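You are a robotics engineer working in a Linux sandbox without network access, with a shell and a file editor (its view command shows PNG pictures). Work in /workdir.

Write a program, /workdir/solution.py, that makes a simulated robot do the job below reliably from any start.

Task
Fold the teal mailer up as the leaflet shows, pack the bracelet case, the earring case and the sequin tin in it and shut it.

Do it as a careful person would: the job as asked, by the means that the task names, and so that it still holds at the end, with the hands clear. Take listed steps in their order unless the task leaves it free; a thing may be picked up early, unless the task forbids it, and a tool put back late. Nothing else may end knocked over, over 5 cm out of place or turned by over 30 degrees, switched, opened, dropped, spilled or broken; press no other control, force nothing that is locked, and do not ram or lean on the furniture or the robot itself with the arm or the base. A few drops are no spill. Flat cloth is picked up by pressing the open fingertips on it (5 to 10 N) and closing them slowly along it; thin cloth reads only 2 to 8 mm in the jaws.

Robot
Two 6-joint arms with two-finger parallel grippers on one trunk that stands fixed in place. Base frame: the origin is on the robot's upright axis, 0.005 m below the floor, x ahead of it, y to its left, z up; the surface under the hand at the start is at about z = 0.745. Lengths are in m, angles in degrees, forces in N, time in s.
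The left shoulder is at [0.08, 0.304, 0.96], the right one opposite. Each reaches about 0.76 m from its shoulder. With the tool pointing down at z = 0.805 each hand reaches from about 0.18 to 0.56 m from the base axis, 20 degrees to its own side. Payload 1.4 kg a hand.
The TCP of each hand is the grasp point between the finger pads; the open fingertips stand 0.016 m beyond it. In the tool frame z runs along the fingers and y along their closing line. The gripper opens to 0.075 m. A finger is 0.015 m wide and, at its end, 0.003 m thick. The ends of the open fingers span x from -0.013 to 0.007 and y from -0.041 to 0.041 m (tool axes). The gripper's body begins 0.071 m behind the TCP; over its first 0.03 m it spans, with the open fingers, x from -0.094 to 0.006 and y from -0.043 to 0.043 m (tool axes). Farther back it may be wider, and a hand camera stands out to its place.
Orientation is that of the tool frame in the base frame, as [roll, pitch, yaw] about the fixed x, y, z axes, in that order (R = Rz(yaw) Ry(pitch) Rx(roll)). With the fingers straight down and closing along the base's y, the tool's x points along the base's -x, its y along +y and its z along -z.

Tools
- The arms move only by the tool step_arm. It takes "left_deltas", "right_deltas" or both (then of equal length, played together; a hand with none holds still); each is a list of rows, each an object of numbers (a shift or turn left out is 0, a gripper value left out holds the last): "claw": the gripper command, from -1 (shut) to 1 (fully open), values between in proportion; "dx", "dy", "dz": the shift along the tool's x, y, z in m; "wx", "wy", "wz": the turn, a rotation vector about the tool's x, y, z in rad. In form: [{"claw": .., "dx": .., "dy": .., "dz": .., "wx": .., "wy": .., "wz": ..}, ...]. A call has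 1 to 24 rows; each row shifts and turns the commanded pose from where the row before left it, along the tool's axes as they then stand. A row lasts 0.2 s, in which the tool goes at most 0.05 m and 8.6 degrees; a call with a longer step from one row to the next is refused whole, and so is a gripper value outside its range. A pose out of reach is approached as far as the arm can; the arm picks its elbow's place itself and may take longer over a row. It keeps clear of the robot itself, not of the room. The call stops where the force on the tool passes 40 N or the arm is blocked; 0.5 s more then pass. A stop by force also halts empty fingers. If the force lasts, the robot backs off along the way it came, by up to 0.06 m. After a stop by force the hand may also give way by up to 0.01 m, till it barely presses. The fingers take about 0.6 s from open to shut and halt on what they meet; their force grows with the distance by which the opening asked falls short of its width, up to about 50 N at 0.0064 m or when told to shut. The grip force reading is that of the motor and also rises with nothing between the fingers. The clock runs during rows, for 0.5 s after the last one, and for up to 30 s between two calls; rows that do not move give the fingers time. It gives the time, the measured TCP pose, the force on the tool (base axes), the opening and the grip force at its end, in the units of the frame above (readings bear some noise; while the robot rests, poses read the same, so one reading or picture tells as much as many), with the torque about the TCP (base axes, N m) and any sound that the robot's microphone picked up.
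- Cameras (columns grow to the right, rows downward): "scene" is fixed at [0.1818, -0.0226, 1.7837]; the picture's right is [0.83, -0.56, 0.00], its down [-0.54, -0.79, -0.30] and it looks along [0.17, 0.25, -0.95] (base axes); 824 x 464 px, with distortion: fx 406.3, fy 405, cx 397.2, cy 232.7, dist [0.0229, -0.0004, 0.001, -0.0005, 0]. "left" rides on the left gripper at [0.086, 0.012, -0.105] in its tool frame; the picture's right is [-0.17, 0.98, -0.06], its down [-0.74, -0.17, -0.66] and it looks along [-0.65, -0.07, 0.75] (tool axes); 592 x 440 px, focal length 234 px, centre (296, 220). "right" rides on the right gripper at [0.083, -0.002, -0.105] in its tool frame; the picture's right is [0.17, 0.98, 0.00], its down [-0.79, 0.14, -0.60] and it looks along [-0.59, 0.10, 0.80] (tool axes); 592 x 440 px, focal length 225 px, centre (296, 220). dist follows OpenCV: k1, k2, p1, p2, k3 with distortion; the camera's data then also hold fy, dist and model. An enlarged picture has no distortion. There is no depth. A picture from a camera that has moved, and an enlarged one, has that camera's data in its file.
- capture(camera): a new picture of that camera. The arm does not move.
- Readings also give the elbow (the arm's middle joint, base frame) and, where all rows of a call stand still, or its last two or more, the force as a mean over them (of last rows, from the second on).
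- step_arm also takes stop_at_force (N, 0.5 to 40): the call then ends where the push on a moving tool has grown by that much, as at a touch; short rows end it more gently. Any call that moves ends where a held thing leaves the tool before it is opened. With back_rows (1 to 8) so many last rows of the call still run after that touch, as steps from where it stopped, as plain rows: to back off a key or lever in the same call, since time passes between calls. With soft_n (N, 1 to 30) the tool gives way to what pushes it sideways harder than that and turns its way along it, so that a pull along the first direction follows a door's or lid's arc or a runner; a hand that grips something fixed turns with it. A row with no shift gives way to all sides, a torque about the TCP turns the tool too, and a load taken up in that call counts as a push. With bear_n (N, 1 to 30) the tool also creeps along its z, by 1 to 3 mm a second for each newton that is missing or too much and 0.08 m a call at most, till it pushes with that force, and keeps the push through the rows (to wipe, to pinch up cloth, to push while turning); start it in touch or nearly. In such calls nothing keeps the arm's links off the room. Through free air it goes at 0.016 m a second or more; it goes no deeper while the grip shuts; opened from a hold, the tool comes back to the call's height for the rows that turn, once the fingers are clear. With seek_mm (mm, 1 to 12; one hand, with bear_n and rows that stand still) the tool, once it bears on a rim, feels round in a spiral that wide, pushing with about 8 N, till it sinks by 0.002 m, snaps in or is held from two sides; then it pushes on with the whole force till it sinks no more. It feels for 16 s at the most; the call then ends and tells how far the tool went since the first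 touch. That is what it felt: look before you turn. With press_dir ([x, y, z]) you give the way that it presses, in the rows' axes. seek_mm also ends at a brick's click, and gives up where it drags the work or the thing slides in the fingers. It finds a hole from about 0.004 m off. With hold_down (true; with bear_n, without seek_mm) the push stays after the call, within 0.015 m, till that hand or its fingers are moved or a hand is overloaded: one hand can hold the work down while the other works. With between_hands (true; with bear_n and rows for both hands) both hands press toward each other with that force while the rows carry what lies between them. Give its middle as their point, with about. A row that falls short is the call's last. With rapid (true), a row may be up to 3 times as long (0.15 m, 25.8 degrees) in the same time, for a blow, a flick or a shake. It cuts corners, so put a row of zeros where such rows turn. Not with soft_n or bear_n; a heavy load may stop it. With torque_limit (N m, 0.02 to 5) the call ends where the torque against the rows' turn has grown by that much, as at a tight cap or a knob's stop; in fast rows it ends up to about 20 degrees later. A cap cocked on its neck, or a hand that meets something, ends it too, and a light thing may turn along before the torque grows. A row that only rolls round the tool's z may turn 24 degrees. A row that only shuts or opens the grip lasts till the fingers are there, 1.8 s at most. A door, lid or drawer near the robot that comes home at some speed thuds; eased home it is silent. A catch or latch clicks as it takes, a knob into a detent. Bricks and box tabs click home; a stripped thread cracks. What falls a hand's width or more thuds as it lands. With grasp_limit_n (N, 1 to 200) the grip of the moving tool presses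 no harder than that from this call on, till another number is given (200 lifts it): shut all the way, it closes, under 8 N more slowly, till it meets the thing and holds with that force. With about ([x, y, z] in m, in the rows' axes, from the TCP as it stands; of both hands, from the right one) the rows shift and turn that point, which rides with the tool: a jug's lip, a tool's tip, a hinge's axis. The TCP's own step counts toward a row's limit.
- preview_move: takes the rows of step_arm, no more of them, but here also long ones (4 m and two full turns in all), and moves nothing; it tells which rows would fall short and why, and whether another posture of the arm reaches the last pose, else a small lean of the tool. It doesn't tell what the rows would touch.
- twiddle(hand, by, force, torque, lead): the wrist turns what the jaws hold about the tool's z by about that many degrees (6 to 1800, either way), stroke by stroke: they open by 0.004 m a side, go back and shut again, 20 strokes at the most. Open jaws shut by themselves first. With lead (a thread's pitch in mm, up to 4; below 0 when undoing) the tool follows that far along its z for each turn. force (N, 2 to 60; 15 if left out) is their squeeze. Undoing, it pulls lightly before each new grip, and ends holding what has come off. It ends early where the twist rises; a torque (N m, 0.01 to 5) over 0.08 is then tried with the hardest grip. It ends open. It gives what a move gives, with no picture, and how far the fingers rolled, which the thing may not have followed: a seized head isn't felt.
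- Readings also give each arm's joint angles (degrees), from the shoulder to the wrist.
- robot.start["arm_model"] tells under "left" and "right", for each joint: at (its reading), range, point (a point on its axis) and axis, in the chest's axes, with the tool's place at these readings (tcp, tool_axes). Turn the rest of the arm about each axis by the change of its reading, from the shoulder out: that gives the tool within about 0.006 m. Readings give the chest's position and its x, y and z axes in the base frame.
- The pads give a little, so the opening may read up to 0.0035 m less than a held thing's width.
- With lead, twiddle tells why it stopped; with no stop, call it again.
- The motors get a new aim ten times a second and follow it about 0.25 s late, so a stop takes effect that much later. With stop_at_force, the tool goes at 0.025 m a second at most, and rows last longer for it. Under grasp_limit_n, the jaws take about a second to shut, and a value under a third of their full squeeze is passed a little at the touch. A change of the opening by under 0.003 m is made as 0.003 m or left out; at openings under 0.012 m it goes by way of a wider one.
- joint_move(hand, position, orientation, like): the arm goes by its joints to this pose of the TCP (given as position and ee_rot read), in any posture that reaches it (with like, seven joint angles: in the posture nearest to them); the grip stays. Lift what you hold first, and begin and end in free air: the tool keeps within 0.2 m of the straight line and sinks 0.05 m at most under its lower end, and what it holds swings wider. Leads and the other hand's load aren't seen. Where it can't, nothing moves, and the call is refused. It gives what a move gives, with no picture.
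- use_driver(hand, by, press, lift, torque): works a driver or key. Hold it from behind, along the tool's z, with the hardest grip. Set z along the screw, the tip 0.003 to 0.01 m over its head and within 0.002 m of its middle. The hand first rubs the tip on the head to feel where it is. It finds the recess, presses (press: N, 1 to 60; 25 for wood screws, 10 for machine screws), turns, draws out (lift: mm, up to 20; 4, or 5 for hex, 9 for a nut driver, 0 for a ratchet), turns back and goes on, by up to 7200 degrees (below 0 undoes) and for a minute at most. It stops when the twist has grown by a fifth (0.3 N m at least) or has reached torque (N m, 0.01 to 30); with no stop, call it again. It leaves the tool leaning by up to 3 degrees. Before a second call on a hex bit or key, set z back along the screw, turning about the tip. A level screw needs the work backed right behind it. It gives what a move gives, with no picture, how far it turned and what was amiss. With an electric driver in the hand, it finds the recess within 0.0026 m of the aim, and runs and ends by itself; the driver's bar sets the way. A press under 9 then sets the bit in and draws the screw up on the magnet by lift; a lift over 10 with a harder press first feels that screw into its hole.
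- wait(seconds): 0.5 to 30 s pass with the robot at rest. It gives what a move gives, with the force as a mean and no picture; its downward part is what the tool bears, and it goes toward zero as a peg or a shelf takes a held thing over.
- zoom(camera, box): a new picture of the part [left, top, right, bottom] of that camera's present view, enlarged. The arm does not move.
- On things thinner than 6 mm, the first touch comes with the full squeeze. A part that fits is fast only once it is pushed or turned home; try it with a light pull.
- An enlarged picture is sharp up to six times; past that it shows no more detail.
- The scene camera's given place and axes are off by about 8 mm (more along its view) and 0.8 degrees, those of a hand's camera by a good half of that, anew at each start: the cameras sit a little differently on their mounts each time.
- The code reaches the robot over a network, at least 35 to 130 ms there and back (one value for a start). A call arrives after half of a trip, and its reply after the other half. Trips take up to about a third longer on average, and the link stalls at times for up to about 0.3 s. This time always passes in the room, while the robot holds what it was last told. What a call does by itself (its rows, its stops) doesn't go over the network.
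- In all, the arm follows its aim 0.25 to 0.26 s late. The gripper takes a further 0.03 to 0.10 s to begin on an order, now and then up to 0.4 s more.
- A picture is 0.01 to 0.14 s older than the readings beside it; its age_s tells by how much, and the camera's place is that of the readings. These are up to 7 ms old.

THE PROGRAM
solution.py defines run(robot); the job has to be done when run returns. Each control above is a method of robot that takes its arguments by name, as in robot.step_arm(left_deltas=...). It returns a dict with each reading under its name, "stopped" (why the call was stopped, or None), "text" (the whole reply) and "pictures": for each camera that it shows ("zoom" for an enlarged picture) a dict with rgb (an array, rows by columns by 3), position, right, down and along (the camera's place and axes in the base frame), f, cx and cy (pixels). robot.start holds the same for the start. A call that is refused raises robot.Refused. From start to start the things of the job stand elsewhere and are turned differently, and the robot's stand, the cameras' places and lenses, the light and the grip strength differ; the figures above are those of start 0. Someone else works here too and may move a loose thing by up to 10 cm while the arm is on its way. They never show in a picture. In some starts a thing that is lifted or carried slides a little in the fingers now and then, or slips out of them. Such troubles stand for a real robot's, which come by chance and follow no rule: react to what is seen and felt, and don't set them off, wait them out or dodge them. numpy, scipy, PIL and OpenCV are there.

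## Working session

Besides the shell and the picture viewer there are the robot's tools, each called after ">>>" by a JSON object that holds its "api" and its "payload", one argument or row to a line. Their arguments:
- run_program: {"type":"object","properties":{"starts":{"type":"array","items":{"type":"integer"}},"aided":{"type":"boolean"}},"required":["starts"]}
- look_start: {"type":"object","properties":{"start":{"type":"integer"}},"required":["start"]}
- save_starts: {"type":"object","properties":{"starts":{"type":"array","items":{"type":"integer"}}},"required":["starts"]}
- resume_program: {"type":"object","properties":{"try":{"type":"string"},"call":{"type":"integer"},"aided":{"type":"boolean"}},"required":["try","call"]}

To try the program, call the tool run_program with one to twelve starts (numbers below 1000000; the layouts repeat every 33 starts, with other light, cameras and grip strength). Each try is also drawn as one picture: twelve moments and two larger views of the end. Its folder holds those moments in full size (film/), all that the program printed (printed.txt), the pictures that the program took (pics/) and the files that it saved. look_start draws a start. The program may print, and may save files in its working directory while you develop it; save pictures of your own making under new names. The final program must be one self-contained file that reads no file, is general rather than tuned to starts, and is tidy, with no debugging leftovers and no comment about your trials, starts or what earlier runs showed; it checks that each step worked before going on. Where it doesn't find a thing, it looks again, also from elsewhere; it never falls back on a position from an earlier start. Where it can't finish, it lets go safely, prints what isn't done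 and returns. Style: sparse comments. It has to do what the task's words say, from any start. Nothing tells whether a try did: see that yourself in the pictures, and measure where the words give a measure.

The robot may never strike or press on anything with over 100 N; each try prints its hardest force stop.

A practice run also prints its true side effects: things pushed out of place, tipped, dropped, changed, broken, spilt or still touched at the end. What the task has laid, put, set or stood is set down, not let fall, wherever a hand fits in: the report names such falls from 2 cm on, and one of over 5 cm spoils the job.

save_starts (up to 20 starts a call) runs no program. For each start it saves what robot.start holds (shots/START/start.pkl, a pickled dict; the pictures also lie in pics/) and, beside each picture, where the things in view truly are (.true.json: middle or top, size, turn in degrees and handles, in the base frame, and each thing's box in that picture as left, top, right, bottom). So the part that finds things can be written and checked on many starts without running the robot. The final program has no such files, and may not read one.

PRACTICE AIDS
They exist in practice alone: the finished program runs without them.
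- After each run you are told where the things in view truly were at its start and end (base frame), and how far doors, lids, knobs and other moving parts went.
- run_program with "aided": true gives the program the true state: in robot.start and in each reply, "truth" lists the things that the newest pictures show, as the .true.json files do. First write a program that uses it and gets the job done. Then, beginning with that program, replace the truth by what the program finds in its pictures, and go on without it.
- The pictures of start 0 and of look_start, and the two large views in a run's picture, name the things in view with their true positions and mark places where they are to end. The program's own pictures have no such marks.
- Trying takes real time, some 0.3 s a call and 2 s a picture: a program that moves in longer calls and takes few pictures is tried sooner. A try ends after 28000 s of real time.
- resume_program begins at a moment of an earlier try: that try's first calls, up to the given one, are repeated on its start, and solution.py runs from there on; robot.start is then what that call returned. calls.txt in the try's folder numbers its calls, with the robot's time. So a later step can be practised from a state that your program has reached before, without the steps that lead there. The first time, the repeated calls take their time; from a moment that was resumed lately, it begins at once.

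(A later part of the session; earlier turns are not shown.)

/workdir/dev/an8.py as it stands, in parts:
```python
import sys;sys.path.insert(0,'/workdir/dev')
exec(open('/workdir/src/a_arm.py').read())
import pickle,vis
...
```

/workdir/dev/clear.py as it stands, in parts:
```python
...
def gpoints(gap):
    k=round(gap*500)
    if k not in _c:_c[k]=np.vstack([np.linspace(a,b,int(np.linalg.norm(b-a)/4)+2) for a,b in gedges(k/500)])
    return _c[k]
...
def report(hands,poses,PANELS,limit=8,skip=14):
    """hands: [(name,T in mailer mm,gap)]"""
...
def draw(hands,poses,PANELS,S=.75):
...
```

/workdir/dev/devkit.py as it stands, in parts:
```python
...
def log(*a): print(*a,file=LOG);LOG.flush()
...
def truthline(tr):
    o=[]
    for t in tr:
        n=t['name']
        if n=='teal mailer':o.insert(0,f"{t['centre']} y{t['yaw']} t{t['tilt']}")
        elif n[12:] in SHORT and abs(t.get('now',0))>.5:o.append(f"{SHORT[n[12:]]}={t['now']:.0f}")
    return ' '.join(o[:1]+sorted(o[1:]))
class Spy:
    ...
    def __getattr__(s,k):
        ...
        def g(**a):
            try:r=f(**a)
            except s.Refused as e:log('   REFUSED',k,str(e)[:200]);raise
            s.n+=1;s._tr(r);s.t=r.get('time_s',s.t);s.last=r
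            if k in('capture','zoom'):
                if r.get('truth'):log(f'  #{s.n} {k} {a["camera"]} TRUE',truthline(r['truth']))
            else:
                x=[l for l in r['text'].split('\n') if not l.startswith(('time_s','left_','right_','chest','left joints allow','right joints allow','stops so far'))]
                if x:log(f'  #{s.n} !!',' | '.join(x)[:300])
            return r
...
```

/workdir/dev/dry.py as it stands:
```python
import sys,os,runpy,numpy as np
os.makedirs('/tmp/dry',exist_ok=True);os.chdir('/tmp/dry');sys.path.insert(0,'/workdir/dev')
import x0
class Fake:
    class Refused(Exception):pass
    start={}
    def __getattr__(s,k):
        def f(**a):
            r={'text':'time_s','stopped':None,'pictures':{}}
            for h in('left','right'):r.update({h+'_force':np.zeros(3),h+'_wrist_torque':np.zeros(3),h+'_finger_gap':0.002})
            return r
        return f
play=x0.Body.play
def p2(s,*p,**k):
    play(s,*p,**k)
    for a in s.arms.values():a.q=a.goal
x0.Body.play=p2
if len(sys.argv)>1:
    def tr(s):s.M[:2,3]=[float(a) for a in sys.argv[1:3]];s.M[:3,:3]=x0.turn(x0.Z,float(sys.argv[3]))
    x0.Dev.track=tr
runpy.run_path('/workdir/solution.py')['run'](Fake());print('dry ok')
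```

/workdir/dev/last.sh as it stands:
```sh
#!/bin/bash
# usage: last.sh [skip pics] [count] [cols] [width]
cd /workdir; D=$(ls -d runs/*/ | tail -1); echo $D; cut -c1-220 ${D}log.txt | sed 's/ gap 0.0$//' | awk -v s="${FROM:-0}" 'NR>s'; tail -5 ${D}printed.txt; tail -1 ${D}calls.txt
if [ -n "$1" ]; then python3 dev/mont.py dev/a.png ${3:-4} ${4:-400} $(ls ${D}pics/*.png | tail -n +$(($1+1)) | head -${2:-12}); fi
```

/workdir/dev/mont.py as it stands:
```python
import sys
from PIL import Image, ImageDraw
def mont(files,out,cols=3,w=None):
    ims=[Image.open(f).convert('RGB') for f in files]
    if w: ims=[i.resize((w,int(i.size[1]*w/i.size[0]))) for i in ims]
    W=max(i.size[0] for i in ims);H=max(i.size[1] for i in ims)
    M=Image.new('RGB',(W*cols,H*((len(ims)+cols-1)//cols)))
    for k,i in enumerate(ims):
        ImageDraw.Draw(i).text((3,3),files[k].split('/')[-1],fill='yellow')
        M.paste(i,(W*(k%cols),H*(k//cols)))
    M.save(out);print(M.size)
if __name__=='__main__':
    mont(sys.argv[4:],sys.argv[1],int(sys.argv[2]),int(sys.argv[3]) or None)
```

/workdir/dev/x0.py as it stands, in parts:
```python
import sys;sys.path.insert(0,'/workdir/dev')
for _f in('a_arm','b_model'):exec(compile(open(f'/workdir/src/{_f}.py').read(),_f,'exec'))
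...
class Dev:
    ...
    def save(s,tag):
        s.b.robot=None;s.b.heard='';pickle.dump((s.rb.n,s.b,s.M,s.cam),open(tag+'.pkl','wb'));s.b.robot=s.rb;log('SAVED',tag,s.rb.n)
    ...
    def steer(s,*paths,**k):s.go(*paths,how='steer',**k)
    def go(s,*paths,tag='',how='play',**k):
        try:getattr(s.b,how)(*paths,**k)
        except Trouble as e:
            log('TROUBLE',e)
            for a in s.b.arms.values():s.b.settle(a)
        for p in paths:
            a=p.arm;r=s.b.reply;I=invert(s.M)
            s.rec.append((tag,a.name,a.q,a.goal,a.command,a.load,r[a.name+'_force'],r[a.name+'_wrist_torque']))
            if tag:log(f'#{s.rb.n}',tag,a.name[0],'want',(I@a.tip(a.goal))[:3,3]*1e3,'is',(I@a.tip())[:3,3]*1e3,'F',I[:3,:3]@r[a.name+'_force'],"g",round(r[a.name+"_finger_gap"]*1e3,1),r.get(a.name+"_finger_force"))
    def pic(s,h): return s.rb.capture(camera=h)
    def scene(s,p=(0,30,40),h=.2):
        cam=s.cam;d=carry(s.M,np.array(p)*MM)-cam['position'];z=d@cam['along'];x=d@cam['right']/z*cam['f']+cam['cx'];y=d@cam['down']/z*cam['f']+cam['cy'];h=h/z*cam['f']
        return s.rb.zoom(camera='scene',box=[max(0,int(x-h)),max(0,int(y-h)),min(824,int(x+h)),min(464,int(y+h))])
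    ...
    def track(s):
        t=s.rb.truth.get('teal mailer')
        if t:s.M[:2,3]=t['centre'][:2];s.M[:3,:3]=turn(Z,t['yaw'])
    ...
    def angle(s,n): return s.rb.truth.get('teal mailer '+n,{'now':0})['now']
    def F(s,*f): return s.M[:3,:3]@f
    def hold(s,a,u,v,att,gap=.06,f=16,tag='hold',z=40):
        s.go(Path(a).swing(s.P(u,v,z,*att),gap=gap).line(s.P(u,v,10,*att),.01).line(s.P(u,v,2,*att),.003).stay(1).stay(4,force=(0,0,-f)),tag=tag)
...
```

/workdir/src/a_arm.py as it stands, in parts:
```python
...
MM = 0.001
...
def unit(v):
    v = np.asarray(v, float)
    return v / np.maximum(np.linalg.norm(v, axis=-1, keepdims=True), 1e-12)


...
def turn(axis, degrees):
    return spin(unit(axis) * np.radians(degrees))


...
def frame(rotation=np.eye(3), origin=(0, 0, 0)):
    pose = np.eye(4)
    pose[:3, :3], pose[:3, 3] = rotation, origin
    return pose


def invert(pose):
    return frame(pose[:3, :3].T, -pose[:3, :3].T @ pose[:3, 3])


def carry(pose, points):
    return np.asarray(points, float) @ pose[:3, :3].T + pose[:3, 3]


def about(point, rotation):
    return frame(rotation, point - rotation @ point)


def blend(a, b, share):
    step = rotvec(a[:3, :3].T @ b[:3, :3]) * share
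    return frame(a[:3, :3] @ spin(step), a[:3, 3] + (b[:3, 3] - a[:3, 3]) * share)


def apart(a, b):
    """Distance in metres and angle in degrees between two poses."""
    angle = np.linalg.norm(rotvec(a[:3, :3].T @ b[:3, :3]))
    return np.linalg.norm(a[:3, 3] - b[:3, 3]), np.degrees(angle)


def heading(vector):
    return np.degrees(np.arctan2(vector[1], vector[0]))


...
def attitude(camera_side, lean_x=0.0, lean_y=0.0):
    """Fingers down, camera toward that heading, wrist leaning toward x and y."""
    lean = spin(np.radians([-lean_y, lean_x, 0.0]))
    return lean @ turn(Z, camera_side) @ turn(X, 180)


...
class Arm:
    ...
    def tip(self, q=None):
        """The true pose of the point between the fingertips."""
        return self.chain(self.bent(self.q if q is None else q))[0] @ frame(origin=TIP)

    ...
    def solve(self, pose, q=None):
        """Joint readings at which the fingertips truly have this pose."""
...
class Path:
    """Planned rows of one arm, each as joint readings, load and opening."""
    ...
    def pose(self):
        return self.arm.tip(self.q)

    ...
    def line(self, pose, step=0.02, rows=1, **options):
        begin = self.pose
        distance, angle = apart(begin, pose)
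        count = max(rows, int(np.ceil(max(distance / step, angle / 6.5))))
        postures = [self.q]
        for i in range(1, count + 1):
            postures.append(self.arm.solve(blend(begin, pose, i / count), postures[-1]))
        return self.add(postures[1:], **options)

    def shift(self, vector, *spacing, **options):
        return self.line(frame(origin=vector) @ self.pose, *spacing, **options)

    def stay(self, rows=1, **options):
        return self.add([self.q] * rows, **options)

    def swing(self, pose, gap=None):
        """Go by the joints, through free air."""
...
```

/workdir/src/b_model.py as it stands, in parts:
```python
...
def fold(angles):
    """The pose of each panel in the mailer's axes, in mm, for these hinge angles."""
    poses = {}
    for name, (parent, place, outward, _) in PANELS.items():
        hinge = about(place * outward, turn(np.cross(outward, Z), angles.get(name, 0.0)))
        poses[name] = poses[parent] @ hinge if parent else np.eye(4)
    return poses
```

```bash
cd /workdir && cat > dev/off.py <<'E'
# offline helpers
import sys,os;sys.path.insert(0,'/workdir/dev');os.makedirs('/tmp/dry',exist_ok=True);os.chdir('/tmp/dry')
from x0 import *
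import clear
st=pickle.load(open('/workdir/shots/12/start.pkl','rb'));ARM={h[0].upper():Arm(h,st) for h in HANDS}
def W(x,y,yaw):return frame(turn(Z,yaw),[x,y,.742])
def T(p,*att):return frame(attitude(*att),p)
def margin(h,M,P):
    a=ARM[h];Q=P.copy();Q[:3,3]*=MM
    try:q=a.solve(M@Q)
    except OutOfReach:return -1
    return np.degrees(np.min(np.r_[q-a.limits[:,0],a.limits[:,1]-q]))
def show(frames,draw=None):
    ims=[]
    for i,(hands,ang) in enumerate(frames):
        P=fold(ang);r=clear.report(hands,P,PANELS)
        if r:print(i,r)
        if draw and i in draw:ims.append(clear.draw(hands,P,PANELS))
    if ims:cv2.imwrite('/workdir/dev/a.png',np.vstack(ims))
E
cat > dev/f1.py <<'E'
from off import *
keys={'pinchT':('L',(-30,266,0),0),'rollT':('L',(-30,258,22),-35),'hook':('L',(-30,305,5),40),'mid':('L',(-30,250,130),40),'top':('L',(-30,135,200),40),'low':('L',(-30,95,80),38),'end':('L',(-30,0,50),-5),
'pinchF':('L',(-40,-90,0),0),'rollF':('L',(-40,-80,22),40),'hold':('R',(-30,-53,0),-48),'pushF0':('R',(40,-105,18),-28),'pushF1':('R',(40,-10,40),-25)}
print(' '*18,*['%7s'%k for k in keys])
for x,y in((.36,.1),(.42,.1),(.36,.23),(.42,.23)):
  for yaw in(-45,-30,-15,0,15):
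    M=W(x,y,yaw);o=[]
    for k,(h,p,ly) in keys.items():
        r=[(margin(h,M,T(p,s,lx,ly)),lx,s) for lx in((0,-8) if k[:4] in('pinc','roll') else (0,-12,-24)) for s in(0,180)]
        m,lx,s=max(r,key=lambda t:min(t[0],12)+t[1]*.01);o.append('      .' if m<0 else '%3.0f/%2d%s'%(m,-lx,'*' if s==0 else ' '))
    print('%.2f %.2f %4d    '%(x,y,yaw),*o)
E
python3 dev/f1.py
```

```text
                    pinchT   rollT    hook     mid     top     low     end  pinchF   rollF    hold  pushF0  pushF1
0.36 0.10  -45      27/ 0   56/ 0        .       .       .  12/12   43/ 0   53/ 0   38/ 0   41/ 0*  37/ 0*  34/ 0*
0.36 0.10  -30      39/ 0   52/ 0    5/24*   1/24*  11/24   15/ 0   41/ 0   50/ 0   45/ 0   27/ 0*  16/ 0*  18/ 0*
0.36 0.10  -15      49/ 0   50/ 0   16/12   20/24   14/12   31/ 0   39/ 0   46/ 0   46/ 0   42/ 0   60/ 0   58/ 0 
0.36 0.10    0      50/ 0   50/ 0   25/ 0   12/ 0   15/ 0   47/ 0   37/ 0   43/ 0   48/ 0   47/ 0   59/ 0   46/ 0 
0.36 0.10   15      32/ 0   44/ 0   42/ 0   24/ 0   28/ 0   33/ 0   36/ 0   41/ 0   43/ 0   40/ 0   39/ 0   30/ 0 
0.42 0.10  -45      12/ 8   56/ 0        .       .       .  13/24   36/ 0   47/ 0   25/ 0   36/ 0*  30/ 0*  29/ 0*
0.42 0.10  -30      24/ 0   53/ 0        .       .   3/24   20/12   34/ 0   43/ 0   41/ 0   21/ 0*  52/ 0   12/ 0*
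0.42 0.10  -15      39/ 0   50/ 0   22/24   16/24   27/24   22/ 0   32/ 0   39/ 0   46/ 0   56/ 0   64/ 0   47/ 0 
0.42 0.10    0      50/ 0   46/ 0   18/ 0   23/12   28/12   42/ 0   30/ 0   35/ 0   49/ 0   45/ 0   46/ 0   22/ 0 
0.42 0.10   15      47/ 0   40/ 0   41/ 0   26/ 0   29/ 0   48/ 0   29/ 0   31/ 0   55/ 0   39/ 0   49/12   34/12 
0.36 0.23  -45      23/ 0   60/ 0        .       .       .  11/24*  50/ 0   38/ 0   30/ 0   47/ 0*  45/ 0*  42/ 0*
0.36 0.23  -30      34/ 0   58/ 0        .       .       .  21/24   49/ 0   44/ 0   40/ 0   32/ 0*  26/ 0*  26/ 0*
0.36 0.23  -15      43/ 0   54/ 0    4/24*   1/24*   3/24   14/ 0   47/ 0   50/ 0   46/ 0   17/ 0*  53/ 0   19/ 0 
0.36 0.23    0      51/ 0   47/ 0   18/24   10/24   16/24   27/ 0   45/ 0   55/ 0   43/ 0   55/ 0   50/ 0   18/12 
0.36 0.23   15      47/ 0   40/ 0   17/ 0   14/12   17/12   41/ 0   44/ 0   52/ 0   37/ 0   45/ 0   42/12   32/24 
0.42 0.23  -45       1/ 8*  61/ 0        .       .       .   3/24*  45/ 0   52/ 0   19/ 0   41/ 0*  39/ 0*  20/ 0*
0.42 0.23  -30      15/ 0   58/ 0        .       .       .  14/24   43/ 0   54/ 0   30/ 0   27/ 0*  20/ 0*  21/ 0*
0.42 0.23  -15      32/ 0   54/ 0        .       .   0/24   20/12   41/ 0   50/ 0   45/ 0   13/ 0*  54/ 0   26/24 
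0.42 0.23    0      43/ 0   51/ 0   16/24   10/24   20/24   22/ 0   39/ 0   47/ 0   45/ 0   51/ 0   46/12    9/24 
0.42 0.23   15      53/ 0   50/ 0   14/ 0   17/12   22/12   39/ 0   37/ 0   44/ 0   48/ 0   30/ 0   42/24        .
```

```bash
cd /workdir && cat > dev/x1.py <<'E'
from x0 import *
LONG={'front':'front wall','back':'back wall','lid':'lid','tuck':'tuck flap'}
for _s in HANDS:
    for k,v in {'front ear':'front ear','back ear':'back ear','outer':'outer wall','top':'wall top','inner':'inner wall','wing':'lid wing'}.items():LONG[f'{_s} {k}']=f'{_s} {v}'
PARK={'left':frame(attitude(180),[.3,.42,.99]),'right':frame(attitude(180),[.3,-.22,.99])}
sin=lambda a:np.sin(np.radians(a));cos=lambda a:np.cos(np.radians(a))
class Ops(Dev):
    def ang(s,n):return s.angle(LONG[n])
    def see(s,*cams):
        for c in cams or('left',):
            s.scene() if c=='scene' else s.pic(c)
        s.track()
    def drag(s,x,y,yaw,a=None,p=(0,15),f=9,z=50):
        a=a or s.L;G=frame(turn(Z,yaw),[x,y,s.M[2,3]]);best=None
        for side in range(0,360,15):
            P=frame(attitude(side),np.r_[p,2]*MM)
            try:m=min(np.min(np.r_[q-a.limits[:,0],a.limits[:,1]-q][[5,11]]) for q in(a.solve(blend(s.M,G,k)@P) for k in(0,.5,1)))
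            except OutOfReach:continue
            if not best or m>best[0]:best=(m,side,P)
        m,side,P=best
        s.hold(a,*p,(side,),.072,f,z=z,tag='')
        n=int(max(np.array(apart(s.M,G))/[.02,10]))+1;M0=s.M.copy();way=unit((G@P)[:3,3]-(M0@P)[:3,3])
        for i in range(1,n+1):s.go(Path(a).line(blend(M0,G,i/n)@P,rows=2,force=way*2-f*Z),tag='drag' if i==n else '')
        s.go(Path(a).line(frame(origin=(0,0,.003))@a.tip(),rows=3,relax=True).shift([0,0,.08]))
        if not s.rb.start:s.M=G
    def pinch(s,name,along,side,roll=45,sq=11,f=25,inset=None,a=None):
        a=a or s.L;_,place,out,poly=PANELS[name];w=max(np.array(poly)@out[:2])-place;n=-out
        h=place*out+along*np.abs(np.cross(out,Z));th=s.ang(name);w*=cos(th)
        b=inset or min(10,72-w)
        def PB(d,z,lean,gap):
            T=s.P(*(h+d*n+z*Z),side,*(lean*n[:2]));y=T[:3,1]*np.sign(T[:3,1]@s.F(*n));T[:3,3]-=y*gap/2;return T
        g=(w+3)*MM;l0=-2.5 if th<5 else 0
        s.go(Path(a).swing(PB(b,50,l0,.075),gap=.075).line(PB(b,9,l0,.075),.01))
        s.steer(Path(a).stay(),within=.001,tries=3)
        s.go(Path(a).line(PB(b,2,l0,.075),.003).stay(1).stay(4,force=(0,0,-f)),tag='down')
        s.go(Path(a).line(PB((b+3)/2+1,2,0,g),rows=3,gap=g).stay(2,gap=g-.008),tag='pinch',grasp_limit_n=sq);s.see(a.name)
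        g=s.b.reply[a.name+'_finger_gap'] if s.rb.start else g;d=g/MM-w
        for r in(roll/3,roll*2/3,roll):
            s.go(Path(a).line(PB(d,2,r,g),rows=4,force=(0,0,-f*.6)),tag='roll');s.pic(a.name)
        s.go(Path(a).line(PB(d,2,roll-25,g),rows=5))
        s.go(Path(a).line(PB(d,2,roll-25,.075),rows=2,gap=.075).line(PB(d,10,0,.075),rows=5,relax=True).shift([0,0,.07]),grasp_limit_n=200);s.see(a.name)
E
cat > solution.py <<'E'
import sys;sys.path.insert(0,'/workdir/dev')
from x1 import *
def run(robot):
    d=Ops(robot,'027_start12/cal.pkl');L,R,F=d.L,d.R,d.F
    for k in range(2):d.drag(.39,.16,5);d.see()
    d.save('drag')
    d.pinch('front',-40,180);d.save('front')
    d.pinch('tuck',-25,180,sq=9);d.scene();d.save('tuck')
E
python3 dev/dry.py 2>&1 | tail -3
```

```text
dry ok
```

>>> {"api": "resume_program", "payload": {
  "try": "027_start12",
  "call": 25,
  "aided": true
}}

```text
start 12: the program crashed; ended at 100 s after 45 calls; force stops 0; side effects: none; picture: runs/030_start12/film.png
truly, at the start (base frame, m): teal mailer middle [0.4, 0.095, 0.742], turned -98.0 degrees; bracelet case middle [0.498, -0.207, 0.758], turned 96.0 degrees; teal mailer inside top [0.404, 0.094, 0.744], turned -98.0 degrees; earring case middle [0.388, -0.193, 0.758], turned 134.0 degrees; sequin tin middle [0.317, -0.218, 0.758], turned -92.0 degrees; teal mailer front wall middle [0.308, 0.107, 0.742], turned to 0.0 degrees (shut 90.0, open 0.0); teal mailer left front ear middle [0.326, 0.228, 0.742], turned to -0.0 degrees (shut 90.0, open 0.0); teal mailer right front ear middle [0.293, -0.014, 0.742], turned to -0.0 degrees (shut 90.0, open 0.0); teal mailer left outer wall middle [0.418, 0.223, 0.742], turned to 0.0 degrees (shut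 90.0, open 0.0); teal mailer right outer wall middle [0.383, -0.034, 0.742], turned to 0.0 degrees (shut 90.0, open 0.0); teal mailer back wall middle [0.492, 0.082, 0.742], turned to -0.0 degrees (shut 90.0, open 0.0); teal mailer left wall top middle [0.422, 0.258, 0.742], turned to 0.0 degrees (shut 90.0, open 0.0); teal mailer right wall top middle [0.378, -0.069, 0.742], turned to 0.0 degrees (shut 90.0, open 0.0); teal mailer right inner wall middle [0.373, -0.103, 0.742], turned to 0.0 degrees (shut 90.0, open 0.0); order board middle [0.418, -0.208, 0.745], turned -89.0 degrees; teal mailer left inner wall middle [0.427, 0.292, 0.742], turned to 0.0 degrees (shut 90.0, open 0.0)
truly, at the end (base frame, m): teal mailer middle [0.361, 0.165, 0.742], turned -89.0 degrees; bracelet case middle [0.498, -0.207, 0.758], turned 96.0 degrees; teal mailer inside top [0.365, 0.165, 0.744], turned -89.0 degrees; earring case middle [0.388, -0.193, 0.758], turned 134.0 degrees; sequin tin middle [0.317, -0.218, 0.758], turned -92.0 degrees; teal mailer front wall middle [0.269, 0.164, 0.744], turned to 2.6 degrees (shut 90.0, open 0.0); teal mailer left front ear middle [0.268, 0.286, 0.743], turned to 0.0 degrees (shut 90.0, open 0.0); teal mailer left outer wall middle [0.36, 0.295, 0.742], turned to 0.0 degrees (shut 90.0, open 0.0); teal mailer left wall top middle [0.359, 0.33, 0.742], turned to -0.0 degrees (shut 90.0, open 0.0); teal mailer right front ear middle [0.271, 0.042, 0.743], turned to 0.0 degrees (shut 90.0, open 0.0); teal mailer left inner wall middle [0.359, 0.364, 0.742], turned to -0.0 degrees (shut 90.0, open 0.0); teal mailer back wall middle [0.455, 0.166, 0.742], turned to -0.0 degrees (shut 90.0, open 0.0); teal mailer right outer wall middle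 [0.363, 0.035, 0.742], turned to 0.0 degrees (shut 90.0, open 0.0); teal mailer left back ear middle [0.452, 0.289, 0.742], turned to 0.0 degrees (shut 90.0, open 0.0); teal mailer right wall top middle [0.364, 0.0, 0.742], turned to -0.0 degrees (shut 90.0, open 0.0); teal mailer right back ear middle [0.455, 0.044, 0.742], turned to 0.0 degrees (shut 90.0, open 0.0)
truly, parts that move: teal mailer front wall turns from 90 (shut) to 0 (open) degrees: 0 at the start, 0 to 19 on the way, 2.6 at the end; teal mailer left front ear turns from 90 (shut) to 0 (open) degrees: -0 at the start, -0 to -0 on the way, 0 at the end; teal mailer right front ear turns from 90 (shut) to 0 (open) degrees: -0 at the start, -0 to -0 on the way, 0 at the end; teal mailer left outer wall turns from 90 (shut) to 0 (open) degrees: 0 at the start, 0 to 0 on the way, 0 at the end; teal mailer right outer wall turns from 90 (shut) to 0 (open) degrees: 0 at the start, 0 to 0 on the way, 0 at the end; teal mailer back wall turns from 90 (shut) to 0 (open) degrees: -0 at the start, -0 to -0 on the way, -0 at the end; teal mailer left wall top turns from 90 (shut) to 0 (open) degrees: 0 at the start, 0 to 0 on the way, -0 at the end; teal mailer right wall top turns from 90 (shut) to 0 (open) degrees: 0 at the start, 0 to 0 on the way, -0 at the end
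Traceback (most recent call last):
  File "solution.py", line 8, in run
    d.pinch('tuck',-25,180,sq=9);d.scene();d.save('tuck')
    ~~~~~~~^^^^^^^^^^^^^^^^^^^^^
  File "/workdir/dev/x1.py", line 33, in pinch
    s.go(Path(a).swing(PB(b,50,l0,.075),gap=.075).line(PB(b,9,l0,.075),.01))
         ~~~~~~~~~~~~~^^^^^^^^^^^^^^^^^^^^^^^^^^^
  File "a_arm", line 232, in swing
  File "a_arm", line 165, in solve
x0.OutOfReach: the left hand cannot reach [0.6 0.2 0.8]
```

```bash
cd /workdir && dev/last.sh
```

```text
runs/030_start12/
#38 drag l want [-77.7 -22.1   2. ] is [-83.8  -4.3   2.7] F [2.8 4.4 8. ] g 71.6 0.2
  #40 capture left TRUE [0.378, 0.136, 0.742] y-91.0 t0
#52 drag l want [-39.1  10.    2. ] is [-44.3  29.1   2.2] F [1.  5.  7.2] g 72.0 0.1
  #54 capture left TRUE [0.359, 0.165, 0.742] y-89.0 t0
SAVED drag 54
#59 down l want [-40.  -90.    0.4] is [-36.1 -90.    1.3] F [ 0.7  2.8 21.8] g 74.6 0.1
#60 pinch l want [-40.  -87.5   2. ] is [-38.2 -90.8   2.1] F [ 0.4 -4.6 21.4] g 70.8 13.7
  #61 capture left TRUE [0.359, 0.165, 0.742] y-89.0 t0 F=3
#62 roll l want [-40.  -87.9  11.2] is [-38.9 -88.7  12.2] F [-0.6 -6.9  8.3] g 68.2 3.2
  #63 capture left TRUE [0.361, 0.165, 0.742] y-89.0 t0 F=3
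#64 roll l want [-40.  -84.4  19.7] is [-38.8 -83.   18.2] F [ 0.1 -5.8 11.2] g 59.2 0.1
  #65 capture left TRUE [0.361, 0.165, 0.742] y-89.0 t0 F=3
#66 roll l want [-40.  -78.7  27. ] is [-38.9 -77.8  24.5] F [-2.1 -5.1 10.3] g 59.2 0.1
  #67 capture left TRUE [0.361, 0.165, 0.742] y-89.0 t0 F=3
  #70 capture left TRUE [0.361, 0.165, 0.742] y-89.0 t0 F=3
SAVED front 70
    s.go(Path(a).swing(PB(b,50,l0,.075),gap=.075).line(PB(b,9,l0,.075),.01))
         ~~~~~~~~~~~~~^^^^^^^^^^^^^^^^^^^^^^^^^^^
  File "a_arm", line 232, in swing
  File "a_arm", line 165, in solve
x0.OutOfReach: the left hand cannot reach [0.6 0.2 0.8]
70 99.8 s capture
```

```bash
cd /workdir
python3 - <<'E'
s=open('/workdir/dev/x1.py').read()
a=s.index("        g=(w+3)*MM")
s=s[:a]+'''        l0=-2.5;g=(w+b)*MM
        s.go(Path(a).swing(PB(b,50,l0,.075),gap=.075).line(PB(b,9,l0,.075),.01))
        s.steer(Path(a).stay(),within=.001,tries=3)
        s.go(Path(a).line(PB(b,2,l0,.075),.003).stay(1).stay(4,force=(0,0,-f)))
        p=Path(a).line(PB(b,2,l0+4,g),rows=slow,gap=w*MM)
        for r in np.arange(l0+10,roll,7):
            try:p.line(PB(b,2,r,g),.03)
            except OutOfReach:r-=7;break
        s.go(p,tag='roll %d'%r,grasp_limit_n=sq);s.pic(a.name)
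        s.go(Path(a).line(PB(b,2,r-18,g),rows=3).line(PB(b,2,r-18,.075),rows=2,gap=.075,force=(0,0,-8)))
        s.go(Path(a).line(PB(b,10,0,.075),rows=5,relax=True).shift([0,0,.07]),grasp_limit_n=200);s.see(a.name)
'''
s=s.replace("roll=45,sq=11,f=25,inset=None,a=None","roll=45,sq=13,f=26,slow=8,inset=None,a=None").replace("min(10,72-w)","min(10,72.5-w)")
open('/workdir/dev/x1.py','w').write(s)
s=open('/workdir/src/a_arm.py').read().replace("angle / 6.5","angle / 7.5");open('/workdir/src/a_arm.py','w').write(s)
s=open('/workdir/dev/devkit.py').read().replace('''log(f'  #{s.n} {k} {a["camera"]} TRUE',''','''log(f'  #{s.n}',''').replace('''f"{t['centre']} y{t['yaw']} t{t['tilt']}"''','''"%.0f,%.0f,%.0f"%tuple(np.array(t['centre'])*1e3)+f" y{t['yaw']:.0f}"+(f" t{t['tilt']}" if t['tilt'] else '')''');open('/workdir/dev/devkit.py','w').write(s)
s=open('/workdir/dev/x0.py').read()
s=s.replace("""'want',(I@a.tip(a.goal))[:3,3]*1e3,'is',(I@a.tip())[:3,3]*1e3,'F',I[:3,:3]@r[a.name+'_force'],"g",""","""'at%.0f,%.0f,%.0f'%tuple((I@a.tip(a.goal))[:3,3]*1e3),'err%.0f,%.0f,%.0f'%tuple((I@a.tip()-I@a.tip(a.goal))[:3,3]*1e3),'F%.0f,%.0f,%.0f'%tuple(I[:3,:3]@r[a.name+'_force']),"g",""")
open('/workdir/dev/x0.py','w').write(s)
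E
cat > solution.py <<'E'
import sys;sys.path.insert(0,'/workdir/dev')
from x1 import *
def run(robot):
    d=Ops(robot,'027_start12/cal.pkl');L,R,F=d.L,d.R,d.F
    for name,al,side in(('front',-35,180),('left inner',0,270),('right inner',0,270)):
        for k in range(3):
            d.pinch(name,al,side,roll=52)
            if d.ang(name)>24:break
    d.save('pinched')
E
python3 dev/dry.py 2>&1 | tail -3
```

```text
  File "a_arm", line 232, in swing
  File "a_arm", line 165, in solve
x0.OutOfReach: the left hand cannot reach [ 0.4 -0.1  0.8]
```

```bash
cd /workdir && python3 - <<'E'
s=open('/workdir/dev/x1.py').read()
s=s.replace("        l0=-2.5;g=(w+b)*MM\n","""        l0=-2.5;g=(w+b)*MM;opts=[]
        for a in(s.L,s.R):
            for side in heading(out)+np.array([90,-90]):
                r=-1
                try:
                    m=np.degrees(a.solve(PB(b,50,l0,.075))[2])
                    for r in np.arange(0,roll+5,5):a.solve(PB(b,2,r,g))
                except OutOfReach:pass
                if r>0:opts.append((r+min(m,50),a,side))
        _,a,side=max(opts,key=lambda o:o[0]);log(name,a.name,side)
""").replace("def pinch(s,name,along,side,","def pinch(s,name,along,")
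open('/workdir/dev/x1.py','w').write(s)
E
sed -i 's/d.pinch(name,al,side,/d.pinch(name,al,/' solution.py; python3 dev/dry.py 2>&1 | tail -3
```

```text
dry ok
```

>>> {"api": "resume_program", "payload": {
  "try": "027_start12",
  "call": 25,
  "aided": true
}}

```text
start 12: the program ran to its end; ended at 139 s after 69 calls; force stops 0; side effects: none; picture: runs/031_start12/film.png
truly, at the start (base frame, m): teal mailer middle [0.4, 0.095, 0.742], turned -98.0 degrees; bracelet case middle [0.498, -0.207, 0.758], turned 96.0 degrees; teal mailer inside top [0.404, 0.094, 0.744], turned -98.0 degrees; earring case middle [0.388, -0.193, 0.758], turned 134.0 degrees; sequin tin middle [0.317, -0.218, 0.758], turned -92.0 degrees; teal mailer front wall middle [0.308, 0.107, 0.742], turned to 0.0 degrees (shut 90.0, open 0.0); teal mailer left front ear middle [0.326, 0.228, 0.742], turned to -0.0 degrees (shut 90.0, open 0.0); teal mailer right front ear middle [0.293, -0.014, 0.742], turned to -0.0 degrees (shut 90.0, open 0.0); teal mailer left outer wall middle [0.418, 0.223, 0.742], turned to 0.0 degrees (shut 90.0, open 0.0); teal mailer right outer wall middle [0.383, -0.034, 0.742], turned to 0.0 degrees (shut 90.0, open 0.0); teal mailer back wall middle [0.492, 0.082, 0.742], turned to -0.0 degrees (shut 90.0, open 0.0); teal mailer left wall top middle [0.422, 0.258, 0.742], turned to 0.0 degrees (shut 90.0, open 0.0); teal mailer right wall top middle [0.378, -0.069, 0.742], turned to 0.0 degrees (shut 90.0, open 0.0); teal mailer right inner wall middle [0.373, -0.103, 0.742], turned to 0.0 degrees (shut 90.0, open 0.0); order board middle [0.418, -0.208, 0.745], turned -89.0 degrees; teal mailer left inner wall middle [0.427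, 0.292, 0.742], turned to 0.0 degrees (shut 90.0, open 0.0)
truly, at the end (base frame, m): teal mailer middle [0.401, 0.095, 0.742], turned -98.0 degrees; bracelet case middle [0.498, -0.207, 0.758], turned 96.0 degrees; teal mailer inside top [0.405, 0.095, 0.744], turned -98.0 degrees; earring case middle [0.388, -0.193, 0.758], turned 134.0 degrees; sequin tin middle [0.317, -0.218, 0.758], turned -92.0 degrees; teal mailer left inner wall middle [0.428, 0.287, 0.76], turned to 32.8 degrees (shut 90.0, open 0.0); teal mailer right inner wall middle [0.374, -0.101, 0.748], turned to 11.0 degrees (shut 90.0, open 0.0); teal mailer left wall top middle [0.424, 0.259, 0.742], turned to 1.2 degrees (shut 90.0, open 0.0); teal mailer right wall top middle [0.379, -0.068, 0.742], turned to 0.2 degrees (shut 90.0, open 0.0); teal mailer left outer wall middle [0.419, 0.224, 0.742], turned to -0.0 degrees (shut 90.0, open 0.0); teal mailer right outer wall middle [0.384, -0.033, 0.742], turned to -0.0 degrees (shut 90.0, open 0.0); teal mailer left front ear middle [0.33, 0.229, 0.755], turned to 0.0 degrees (shut 90.0, open 0.0); teal mailer right front ear middle [0.297, -0.014, 0.755], turned to 0.0 degrees (shut 90.0, open 0.0); teal mailer left back ear middle [0.509, 0.204, 0.742], turned to 0.0 degrees (shut 90.0, open 0.0); order board middle [0.418, -0.208, 0.745], turned -89.0 degrees; teal mailer right back ear middle [0.476, -0.038, 0.742], turned to 0.0 degrees (shut 90.0, open 0.0)
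truly, parts that move: teal mailer front wall turns from 90 (shut) to 0 (open) degrees: 0 at the start, 0 to 58.1 on the way, 26 at the end; teal mailer left front ear turns from 90 (shut) to 0 (open) degrees: -0 at the start, -0 to -0 on the way, 0 at the end; teal mailer right front ear turns from 90 (shut) to 0 (open) degrees: -0 at the start, -0 to -0 on the way, 0 at the end; teal mailer left outer wall turns from 90 (shut) to 0 (open) degrees: 0 at the start, -0.1 to 0.1 on the way, -0 at the end; teal mailer right outer wall turns from 90 (shut) to 0 (open) degrees: 0 at the start, -0.1 to 0.2 on the way, -0 at the end; teal mailer back wall turns from 90 (shut) to 0 (open) degrees: -0 at the start, -0 to -0 on the way, -0 at the end; teal mailer left wall top turns from 90 (shut) to 0 (open) degrees: 0 at the start, 0 to 13.3 on the way, 1.2 at the end; teal mailer right wall top turns from 90 (shut) to 0 (open) degrees: 0 at the start, 0 to 11 on the way, 0.2 at the end
```

```bash
cd /workdir && dev/last.sh
```

```text
runs/031_start12/
front left 0.0
#31 roll 35 l at-35,-82,23 err-4,-1,-4 F-0,-4,20 g 60.8 0.1
  #32 402,94,742 y-98 F=15
  #35 402,94,742 y-98 F=15
front left 0.0
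#41 roll 35 l at-35,-80,23 err-4,-2,-3 F-0,-6,19 g 61.6 4.9
  #42 402,94,742 y-98 F=58
  #45 402,95,742 y-98 F=26
left inner left -90.0
#51 roll 49 l at-181,-0,29 err2,1,-7 F-6,0,22 g 60.2 3.9
  #52 402,94,742 y-98 F=26 Li=50 Lt=3
  #53 !! stopped in row 1 (left hand): the held thing left the tool; the commanded pose is now the measured one
TROUBLE stopped in row 1 (left hand): the held thing left the tool; the commanded pose is now the measured one
  #57 401,88,742 y-97 F=26 Li=21
left inner left -90.0
#63 roll 49 l at-180,-0,28 err4,3,-6 F-4,-0,24 g 57.6 0.0
  #64 401,91,742 y-97 F=26 Li=70 Lt=13
  #67 401,89,742 y-97 F=26 Li=33 Lt=1
right inner right -90.0
#71 roll 28 r at190,-0,19 err2,-2,-5 F5,-2,22 g 62.8 2.4
  #72 401,89,742 y-97 Li=33 Lt=1 Ri=22 Rt=11
  #75 401,92,742 y-97 Li=33 Lt=1 Ri=6
right inner right -90.0
#81 roll 28 r at190,-0,19 err1,-1,-5 F6,-3,21 g 62.0 3.6
  #82 401,92,742 y-97 Li=33 Lt=1 Ri=28 Rt=10
  #85 401,95,742 y-98 Li=33 Lt=1 Ri=9
right inner right -90.0
#90 roll 28 r at189,-0,19 err-1,-2,-5 F6,-2,22 g 64.8 5.9
  #91 401,94,742 y-98 Li=33 Lt=1 Ri=32 Rt=11
  #94 401,95,742 y-98 Li=33 Lt=1 Ri=11
SAVED pinched 94
94 139.4 s capture
```

```bash
cd /workdir
python3 - <<'E'
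s=open('/workdir/dev/x1.py').read()
a=s.index("    def drag(");b=s.index("    def pinch(")
s=s[:a]+'''    def drag(s,x,y,yaw,f=11,z=55):
        G=frame(turn(Z,yaw),[x,y,s.M[2,3]]);opts=[]
        for a in(s.L,s.R):
          for u in(-130,130):
            for side in(0,180,-25,25,155,205):
                P=frame(attitude(side),np.r_[u,0,2]*MM)
                try:m=min(np.min(np.r_[q-a.limits[:,0],a.limits[:,1]-q]) for q in(a.solve(blend(s.M,G,k)@P) for k in(0,.5,1)))
                except OutOfReach:continue
                opts.append((m-.1*(side%180>0),a,u,side,P))
        m,a,u,side,P=max(opts,key=lambda o:o[0]);log('drag',a.name,u,side,round(m,2))
        s.hold(a,u,0,(side,),.074,f,z=z,tag='')
        n=int(max(np.array(apart(s.M@P,G@P))/[.012,5]))+1;W=[blend(s.M,G,i/n)@P for i in range(n+1)];p=Path(a)
        for A,B in zip(W,W[1:]):p.line(B,rows=3 if A is W[0] else 1,force=unit(B[:3,3]-A[:3,3])*f*.6-f*Z)
        s.go(p,tag='drag')
        s.go(Path(a).line(a.tip(),rows=3,force=-f*Z).shift([0,0,.003],rows=3,relax=True).shift([0,0,.08]))
        if not s.rb.start:s.M=G
'''+s[b:]
open('/workdir/dev/x1.py','w').write(s)
E
cat > solution.py <<'E'
import sys;sys.path.insert(0,'/workdir/dev')
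from x1 import *
def run(robot):
    d=Ops(robot,'031_start12/pinched.pkl');L,R,F=d.L,d.R,d.F
    d.go(Path(R).swing(PARK['right']))
    for k in range(2):d.drag(.39,.16,5);d.see()
    d.save('drag')
    for k in range(3):
        d.pinch('tuck',-25,roll=38)
        if d.ang('tuck')>14:break
    d.scene();d.save('tuck')
E
python3 dev/dry.py 2>&1 | tail -3
```

```text
dry ok
```

>>> {"api": "resume_program", "payload": {
  "try": "031_start12",
  "call": 94,
  "aided": true
}}

```text
start 12: the program ran to its end; ended at 184 s after 25 calls; force stops 0; side effects: none; picture: runs/032_start12/film.png
truly, at the start (base frame, m): teal mailer middle [0.4, 0.095, 0.742], turned -98.0 degrees; bracelet case middle [0.498, -0.207, 0.758], turned 96.0 degrees; teal mailer inside top [0.404, 0.094, 0.744], turned -98.0 degrees; earring case middle [0.388, -0.193, 0.758], turned 134.0 degrees; sequin tin middle [0.317, -0.218, 0.758], turned -92.0 degrees; teal mailer front wall middle [0.308, 0.107, 0.742], turned to 0.0 degrees (shut 90.0, open 0.0); teal mailer left front ear middle [0.326, 0.228, 0.742], turned to -0.0 degrees (shut 90.0, open 0.0); teal mailer right front ear middle [0.293, -0.014, 0.742], turned to -0.0 degrees (shut 90.0, open 0.0); teal mailer left outer wall middle [0.418, 0.223, 0.742], turned to 0.0 degrees (shut 90.0, open 0.0); teal mailer right outer wall middle [0.383, -0.034, 0.742], turned to 0.0 degrees (shut 90.0, open 0.0); teal mailer back wall middle [0.492, 0.082, 0.742], turned to -0.0 degrees (shut 90.0, open 0.0); teal mailer left wall top middle [0.422, 0.258, 0.742], turned to 0.0 degrees (shut 90.0, open 0.0); teal mailer right wall top middle [0.378, -0.069, 0.742], turned to 0.0 degrees (shut 90.0, open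 0.0); teal mailer right inner wall middle [0.373, -0.103, 0.742], turned to 0.0 degrees (shut 90.0, open 0.0); order board middle [0.418, -0.208, 0.745], turned -89.0 degrees; teal mailer left inner wall middle [0.427, 0.292, 0.742], turned to 0.0 degrees (shut 90.0, open 0.0)
truly, at the end (base frame, m): teal mailer middle [0.337, 0.072, 0.742], turned -48.0 degrees; bracelet case middle [0.498, -0.207, 0.758], turned 96.0 degrees; teal mailer inside top [0.34, 0.074, 0.744], turned -48.0 degrees; earring case middle [0.388, -0.193, 0.758], turned 134.0 degrees; sequin tin middle [0.317, -0.218, 0.758], turned -92.0 degrees; teal mailer tuck flap middle [0.538, 0.253, 0.75], turned to 17.1 degrees (shut 90.0, open 0.0); teal mailer lid middle [0.474, 0.195, 0.742], turned to 0.0 degrees (shut 90.0, open 0.0); teal mailer left lid wing middle [0.401, 0.278, 0.742], turned to 0.1 degrees (shut 90.0, open 0.0); teal mailer right lid wing middle [0.549, 0.114, 0.742], turned to 0.0 degrees (shut 90.0, open 0.0); teal mailer back wall middle [0.406, 0.134, 0.742], turned to -0.0 degrees (shut 90.0, open 0.0); teal mailer left back ear middle [0.323, 0.224, 0.742], turned to 0.0 degrees (shut 90.0, open 0.0); teal mailer right back ear middle [0.487, 0.042, 0.742], turned to 0.0 degrees (shut 90.0, open 0.0); order board middle [0.418, -0.208, 0.745], turned -89.0 degrees; teal mailer right front ear middle [0.353, -0.079, 0.755], turned to 0.0 degrees (shut 90.0, open 0.0); teal mailer left outer wall middle [0.25, 0.168, 0.742], turned to 0.0 degrees (shut 90.0, open 0.0); teal mailer left wall top middle [0.226, 0.194, 0.742], turned to 0.8 degrees (shut 90.0, open 0.0)
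truly, parts that move: teal mailer front wall turns from 90 (shut) to 0 (open) degrees: 0 at the start, 0 to 58.1 on the way, 25.4 at the end; teal mailer left front ear turns from 90 (shut) to 0 (open) degrees: -0 at the start, -0 to -0 on the way, 0 at the end; teal mailer right front ear turns from 90 (shut) to 0 (open) degrees: -0 at the start, -0 to -0 on the way, 0 at the end; teal mailer left outer wall turns from 90 (shut) to 0 (open) degrees: 0 at the start, -0.1 to 0.1 on the way, 0 at the end; teal mailer right outer wall turns from 90 (shut) to 0 (open) degrees: 0 at the start, -0.1 to 0.2 on the way, -0 at the end; teal mailer back wall turns from 90 (shut) to 0 (open) degrees: -0 at the start, -0 to -0 on the way, -0 at the end; teal mailer left wall top turns from 90 (shut) to 0 (open) degrees: 0 at the start, 0 to 13.3 on the way, 0.8 at the end; teal mailer right wall top turns from 90 (shut) to 0 (open) degrees: 0 at the start, 0 to 11 on the way, 0.2 at the end
```

```bash
cd /workdir && dev/last.sh
```

```text
runs/032_start12/
drag left -130 180 0.63
#98 drag l at-34,-147,2 err4,15,1 F-6,1,12 g 75.0 0.2
  #99 !! left hand out of reach, approached as far as the arm can: row 3 (row 3: the arm would meet the robot's body; short by 0.008 m and 2.0 degrees)
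TROUBLE an arm fell short
  #102 344,65,742 y-57 F=25 Li=32 Lt=1
drag left -130 180 0.65
  #104 !! left hand out of reach, approached as far as the arm can: row 8 (row 8: the arm would meet the robot's body; short by 0.004 m and 2.0 degrees)
TROUBLE an arm fell short
#106 drag l at-132,-18,4 err0,-0,0 F1,1,2 g 75.0 0.0
  #108 340,75,742 y-48 F=25 Li=32 Lt=1
SAVED drag 108
tuck left 180.0
#114 roll 35 l at-25,261,21 err0,-4,-8 F0,5,20 g 58.4 5.8
  #115 340,75,742 y-48 Lt=1 T=40
  #118 337,72,742 y-48 Lt=1 T=17
  #119 337,72,742 y-48 Lt=1 T=17
SAVED tuck 119
119 184.0 s zoom
```

```bash
cd /workdir
cat >> dev/x1.py <<'E'
    def margin(s,a,P):
        try:q=a.solve(P)
        except OutOfReach:return -1
        import clear
        G=carry(P,clear.gpoints(.03)*MM)
        if((G[:,0]<.145)&(G[:,2]<.915)).any():return -.5
        return np.degrees(np.min(np.r_[q-a.limits[:,0],a.limits[:,1]-q]))
    def move(s,x,y,yaw,a=None):
        a=a or s.L;G=frame(turn(Z,yaw),[x,y,s.M[2,3]]);th=s.ang('front');opts=[];r=41 if th<50 else 36
        def A(u,t,slope,side,lx,dz=0):return frame(turn(X,90-slope)@attitude(side,lx,0),np.array([u,-61.5-r*cos(t),r*sin(t)+dz])*MM)
        for u in(-40,40):
          for side in(0,180):
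            for lx in(0,-12,12,-24,24):
              for s1 in((62,75) if th<50 else(th,th+10)):
                s0=max(62,th);m=min(s.margin(a,blend(s.M,G,k)@A(u,t,t,side,lx)) for k,t in((0,s0),(.5,s1),(1,s1)))
                opts.append((min(m,15)-abs(lx)*.2-(s1-s0)*.2,u,side,lx,s0,s1))
        m,u,side,lx,s0,s1=max(opts);log('move',max(opts))
        P=s.M@A(u,th,s0,side,lx,1.5);c=s.F(0,sin(s0),cos(s0));g0=(63-r)*sin(s0-th)*MM;P[:3,3]-=c*g0/2
        s.go(Path(a).swing(P@frame(origin=(0,0,-.06)),gap=.032).line(P@frame(origin=(0,0,-.025)),.012));s.steer(Path(a).stay(),within=.0015)
        s.go(Path(a).line(P,.007),tag='around');s.pic(a.name)
        s.go(Path(a).stay(1,gap=g0+.002).line(s.M@A(u,s0,s0,side,lx),rows=5,gap=0).stay(3),tag='grip',grasp_limit_n=30);s.see(a.name)
        K=invert(s.M)@a.tip();K=frame(turn(X,s0-s1),(0,0,.002))@K if s0==s1 else frame(origin=(0,0,.002))@about(-.0615*Y,turn(X,s0-s1))@K
        n=int(max(np.array(apart(s.M@K,G@K))/[.012,4]))+1;p=Path(a)
        for i in range(1,n+1):p.line(blend(s.M,G,i/n)@K)
        s.steer(p,tag='carried');s.pic(a.name)
        if not s.rb.start:s.M=G
        s.track();back=max(th,(s1-11)*.57)
        p=Path(a).stay(1,gap=.032).line(s.M@about(-.0615*Y,turn(X,(s1-back)*.3))@K,rows=3,relax=True)
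        s.go(p.line(p.pose@frame(origin=(0,0,-.07))),grasp_limit_n=200);s.see(a.name)
    def back(s,top=142,U=-30):
        L,R=s.L,s.R;t0=s.ang('tuck');lx=-15
        def chain(b,D,lean=40):
            e=min(b,11+.43*(b-11));q=lambda e:max(e,11+(e-11)/.43)
            Q=fold({'back':b,'lid':q(.8*e),'tuck':t0+.27*e})['tuck'];slope=heading(Q[1:3,1])
            return carry(Q,[U,61.5+D,-4-max(0,15*sin(60-slope))]),slope
        P=lambda p,lean:s.P(*p,turn(X,-lean)@attitude(180,lx,0))
        p0,_=chain(0,223);p0[2]=max(p0[2],3.5)
        s.go(Path(L).swing(P(p0+[0,25,40],40),gap=0))
        s.hold(R,U,-52,(turn(X,48)@attitude(180,-10,0),),0,24,z=70)
        s.go(Path(L).line(P(p0+[0,20,1],40),.01));s.steer(Path(L).stay(),within=.001)
        s.steer(Path(L).line(P(p0,40),.005),tag='hook');s.pic('left')
        for b in(2,4,7,10,14,19,25,32,39,46):
            p,slope=chain(b,221);s.steer(Path(L).line(P(p,40),.012),tries=1,tag='lift %d %d'%(b,slope) if b in(7,19,46) else '')
            if b in(7,19,46):s.scene((0,100,60),.25)
        s.save('lifted')
        for D,bb,l in((190,52,28),(160,58,24),(130,64,20),(100,70,16),(80,76,14)):
            p=carry(fold({'back':bb,'lid':l})['lid'],[U,61.5+D,-4]);s.steer(Path(L).line(P(p,40),.01),tries=1)
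        s.steer(Path(L).stay(),tag='low');s.scene((0,60,60),.25)
        for b in np.linspace(84,top,8):
            p=carry(fold({'back':b})['back'],[U,61.5+64,-4]);s.steer(Path(L).line(P(p,min(40,128-b+(b-84)*.3)),rows=2),tag='push %d'%b)
            if b>115:s.pic('left')
        s.scene((0,60,60),.25)
        for b,k in((125,.5),(105,.5),(85,0),(60,0)):
            p=carry(fold({'back':b})['back'],[U,61.5+64,-4]);L.load=L.load*k;s.go(Path(L).line(P(p,min(40,128-b+(b-84)*.3)),rows=2))
        s.go(Path(L).shift(s.F(0,.05,.06)),Path(R).stay(3,relax=True).shift(s.F(0,-.03,.08)));s.see('scene')
E
cat > solution.py <<'E'
import sys;sys.path.insert(0,'/workdir/dev')
from x1 import *
def run(robot):
    d=Ops(robot,'032_start12/tuck.pkl');L,R,F=d.L,d.R,d.F
    if not robot.start:d.rb.truth={'teal mailer front wall':{'now':25},'teal mailer tuck flap':{'now':17}}
    d.go(Path(L).swing(frame(attitude(180),[.33,.15,.95])));d.see('left','right')
    d.move(.39,.16,5);d.save('moved')
    d.back();d.save('back')
E
python3 dev/dry.py 2>&1 | tail -3; grep move /tmp/dry/log.txt
```

```text
  File "a_arm", line 221, in line
  File "a_arm", line 165, in solve
x0.OutOfReach: the left hand cannot reach [0.4 0.  0.8]
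move (10.2, 40, 180, -24, 62, 62)
```

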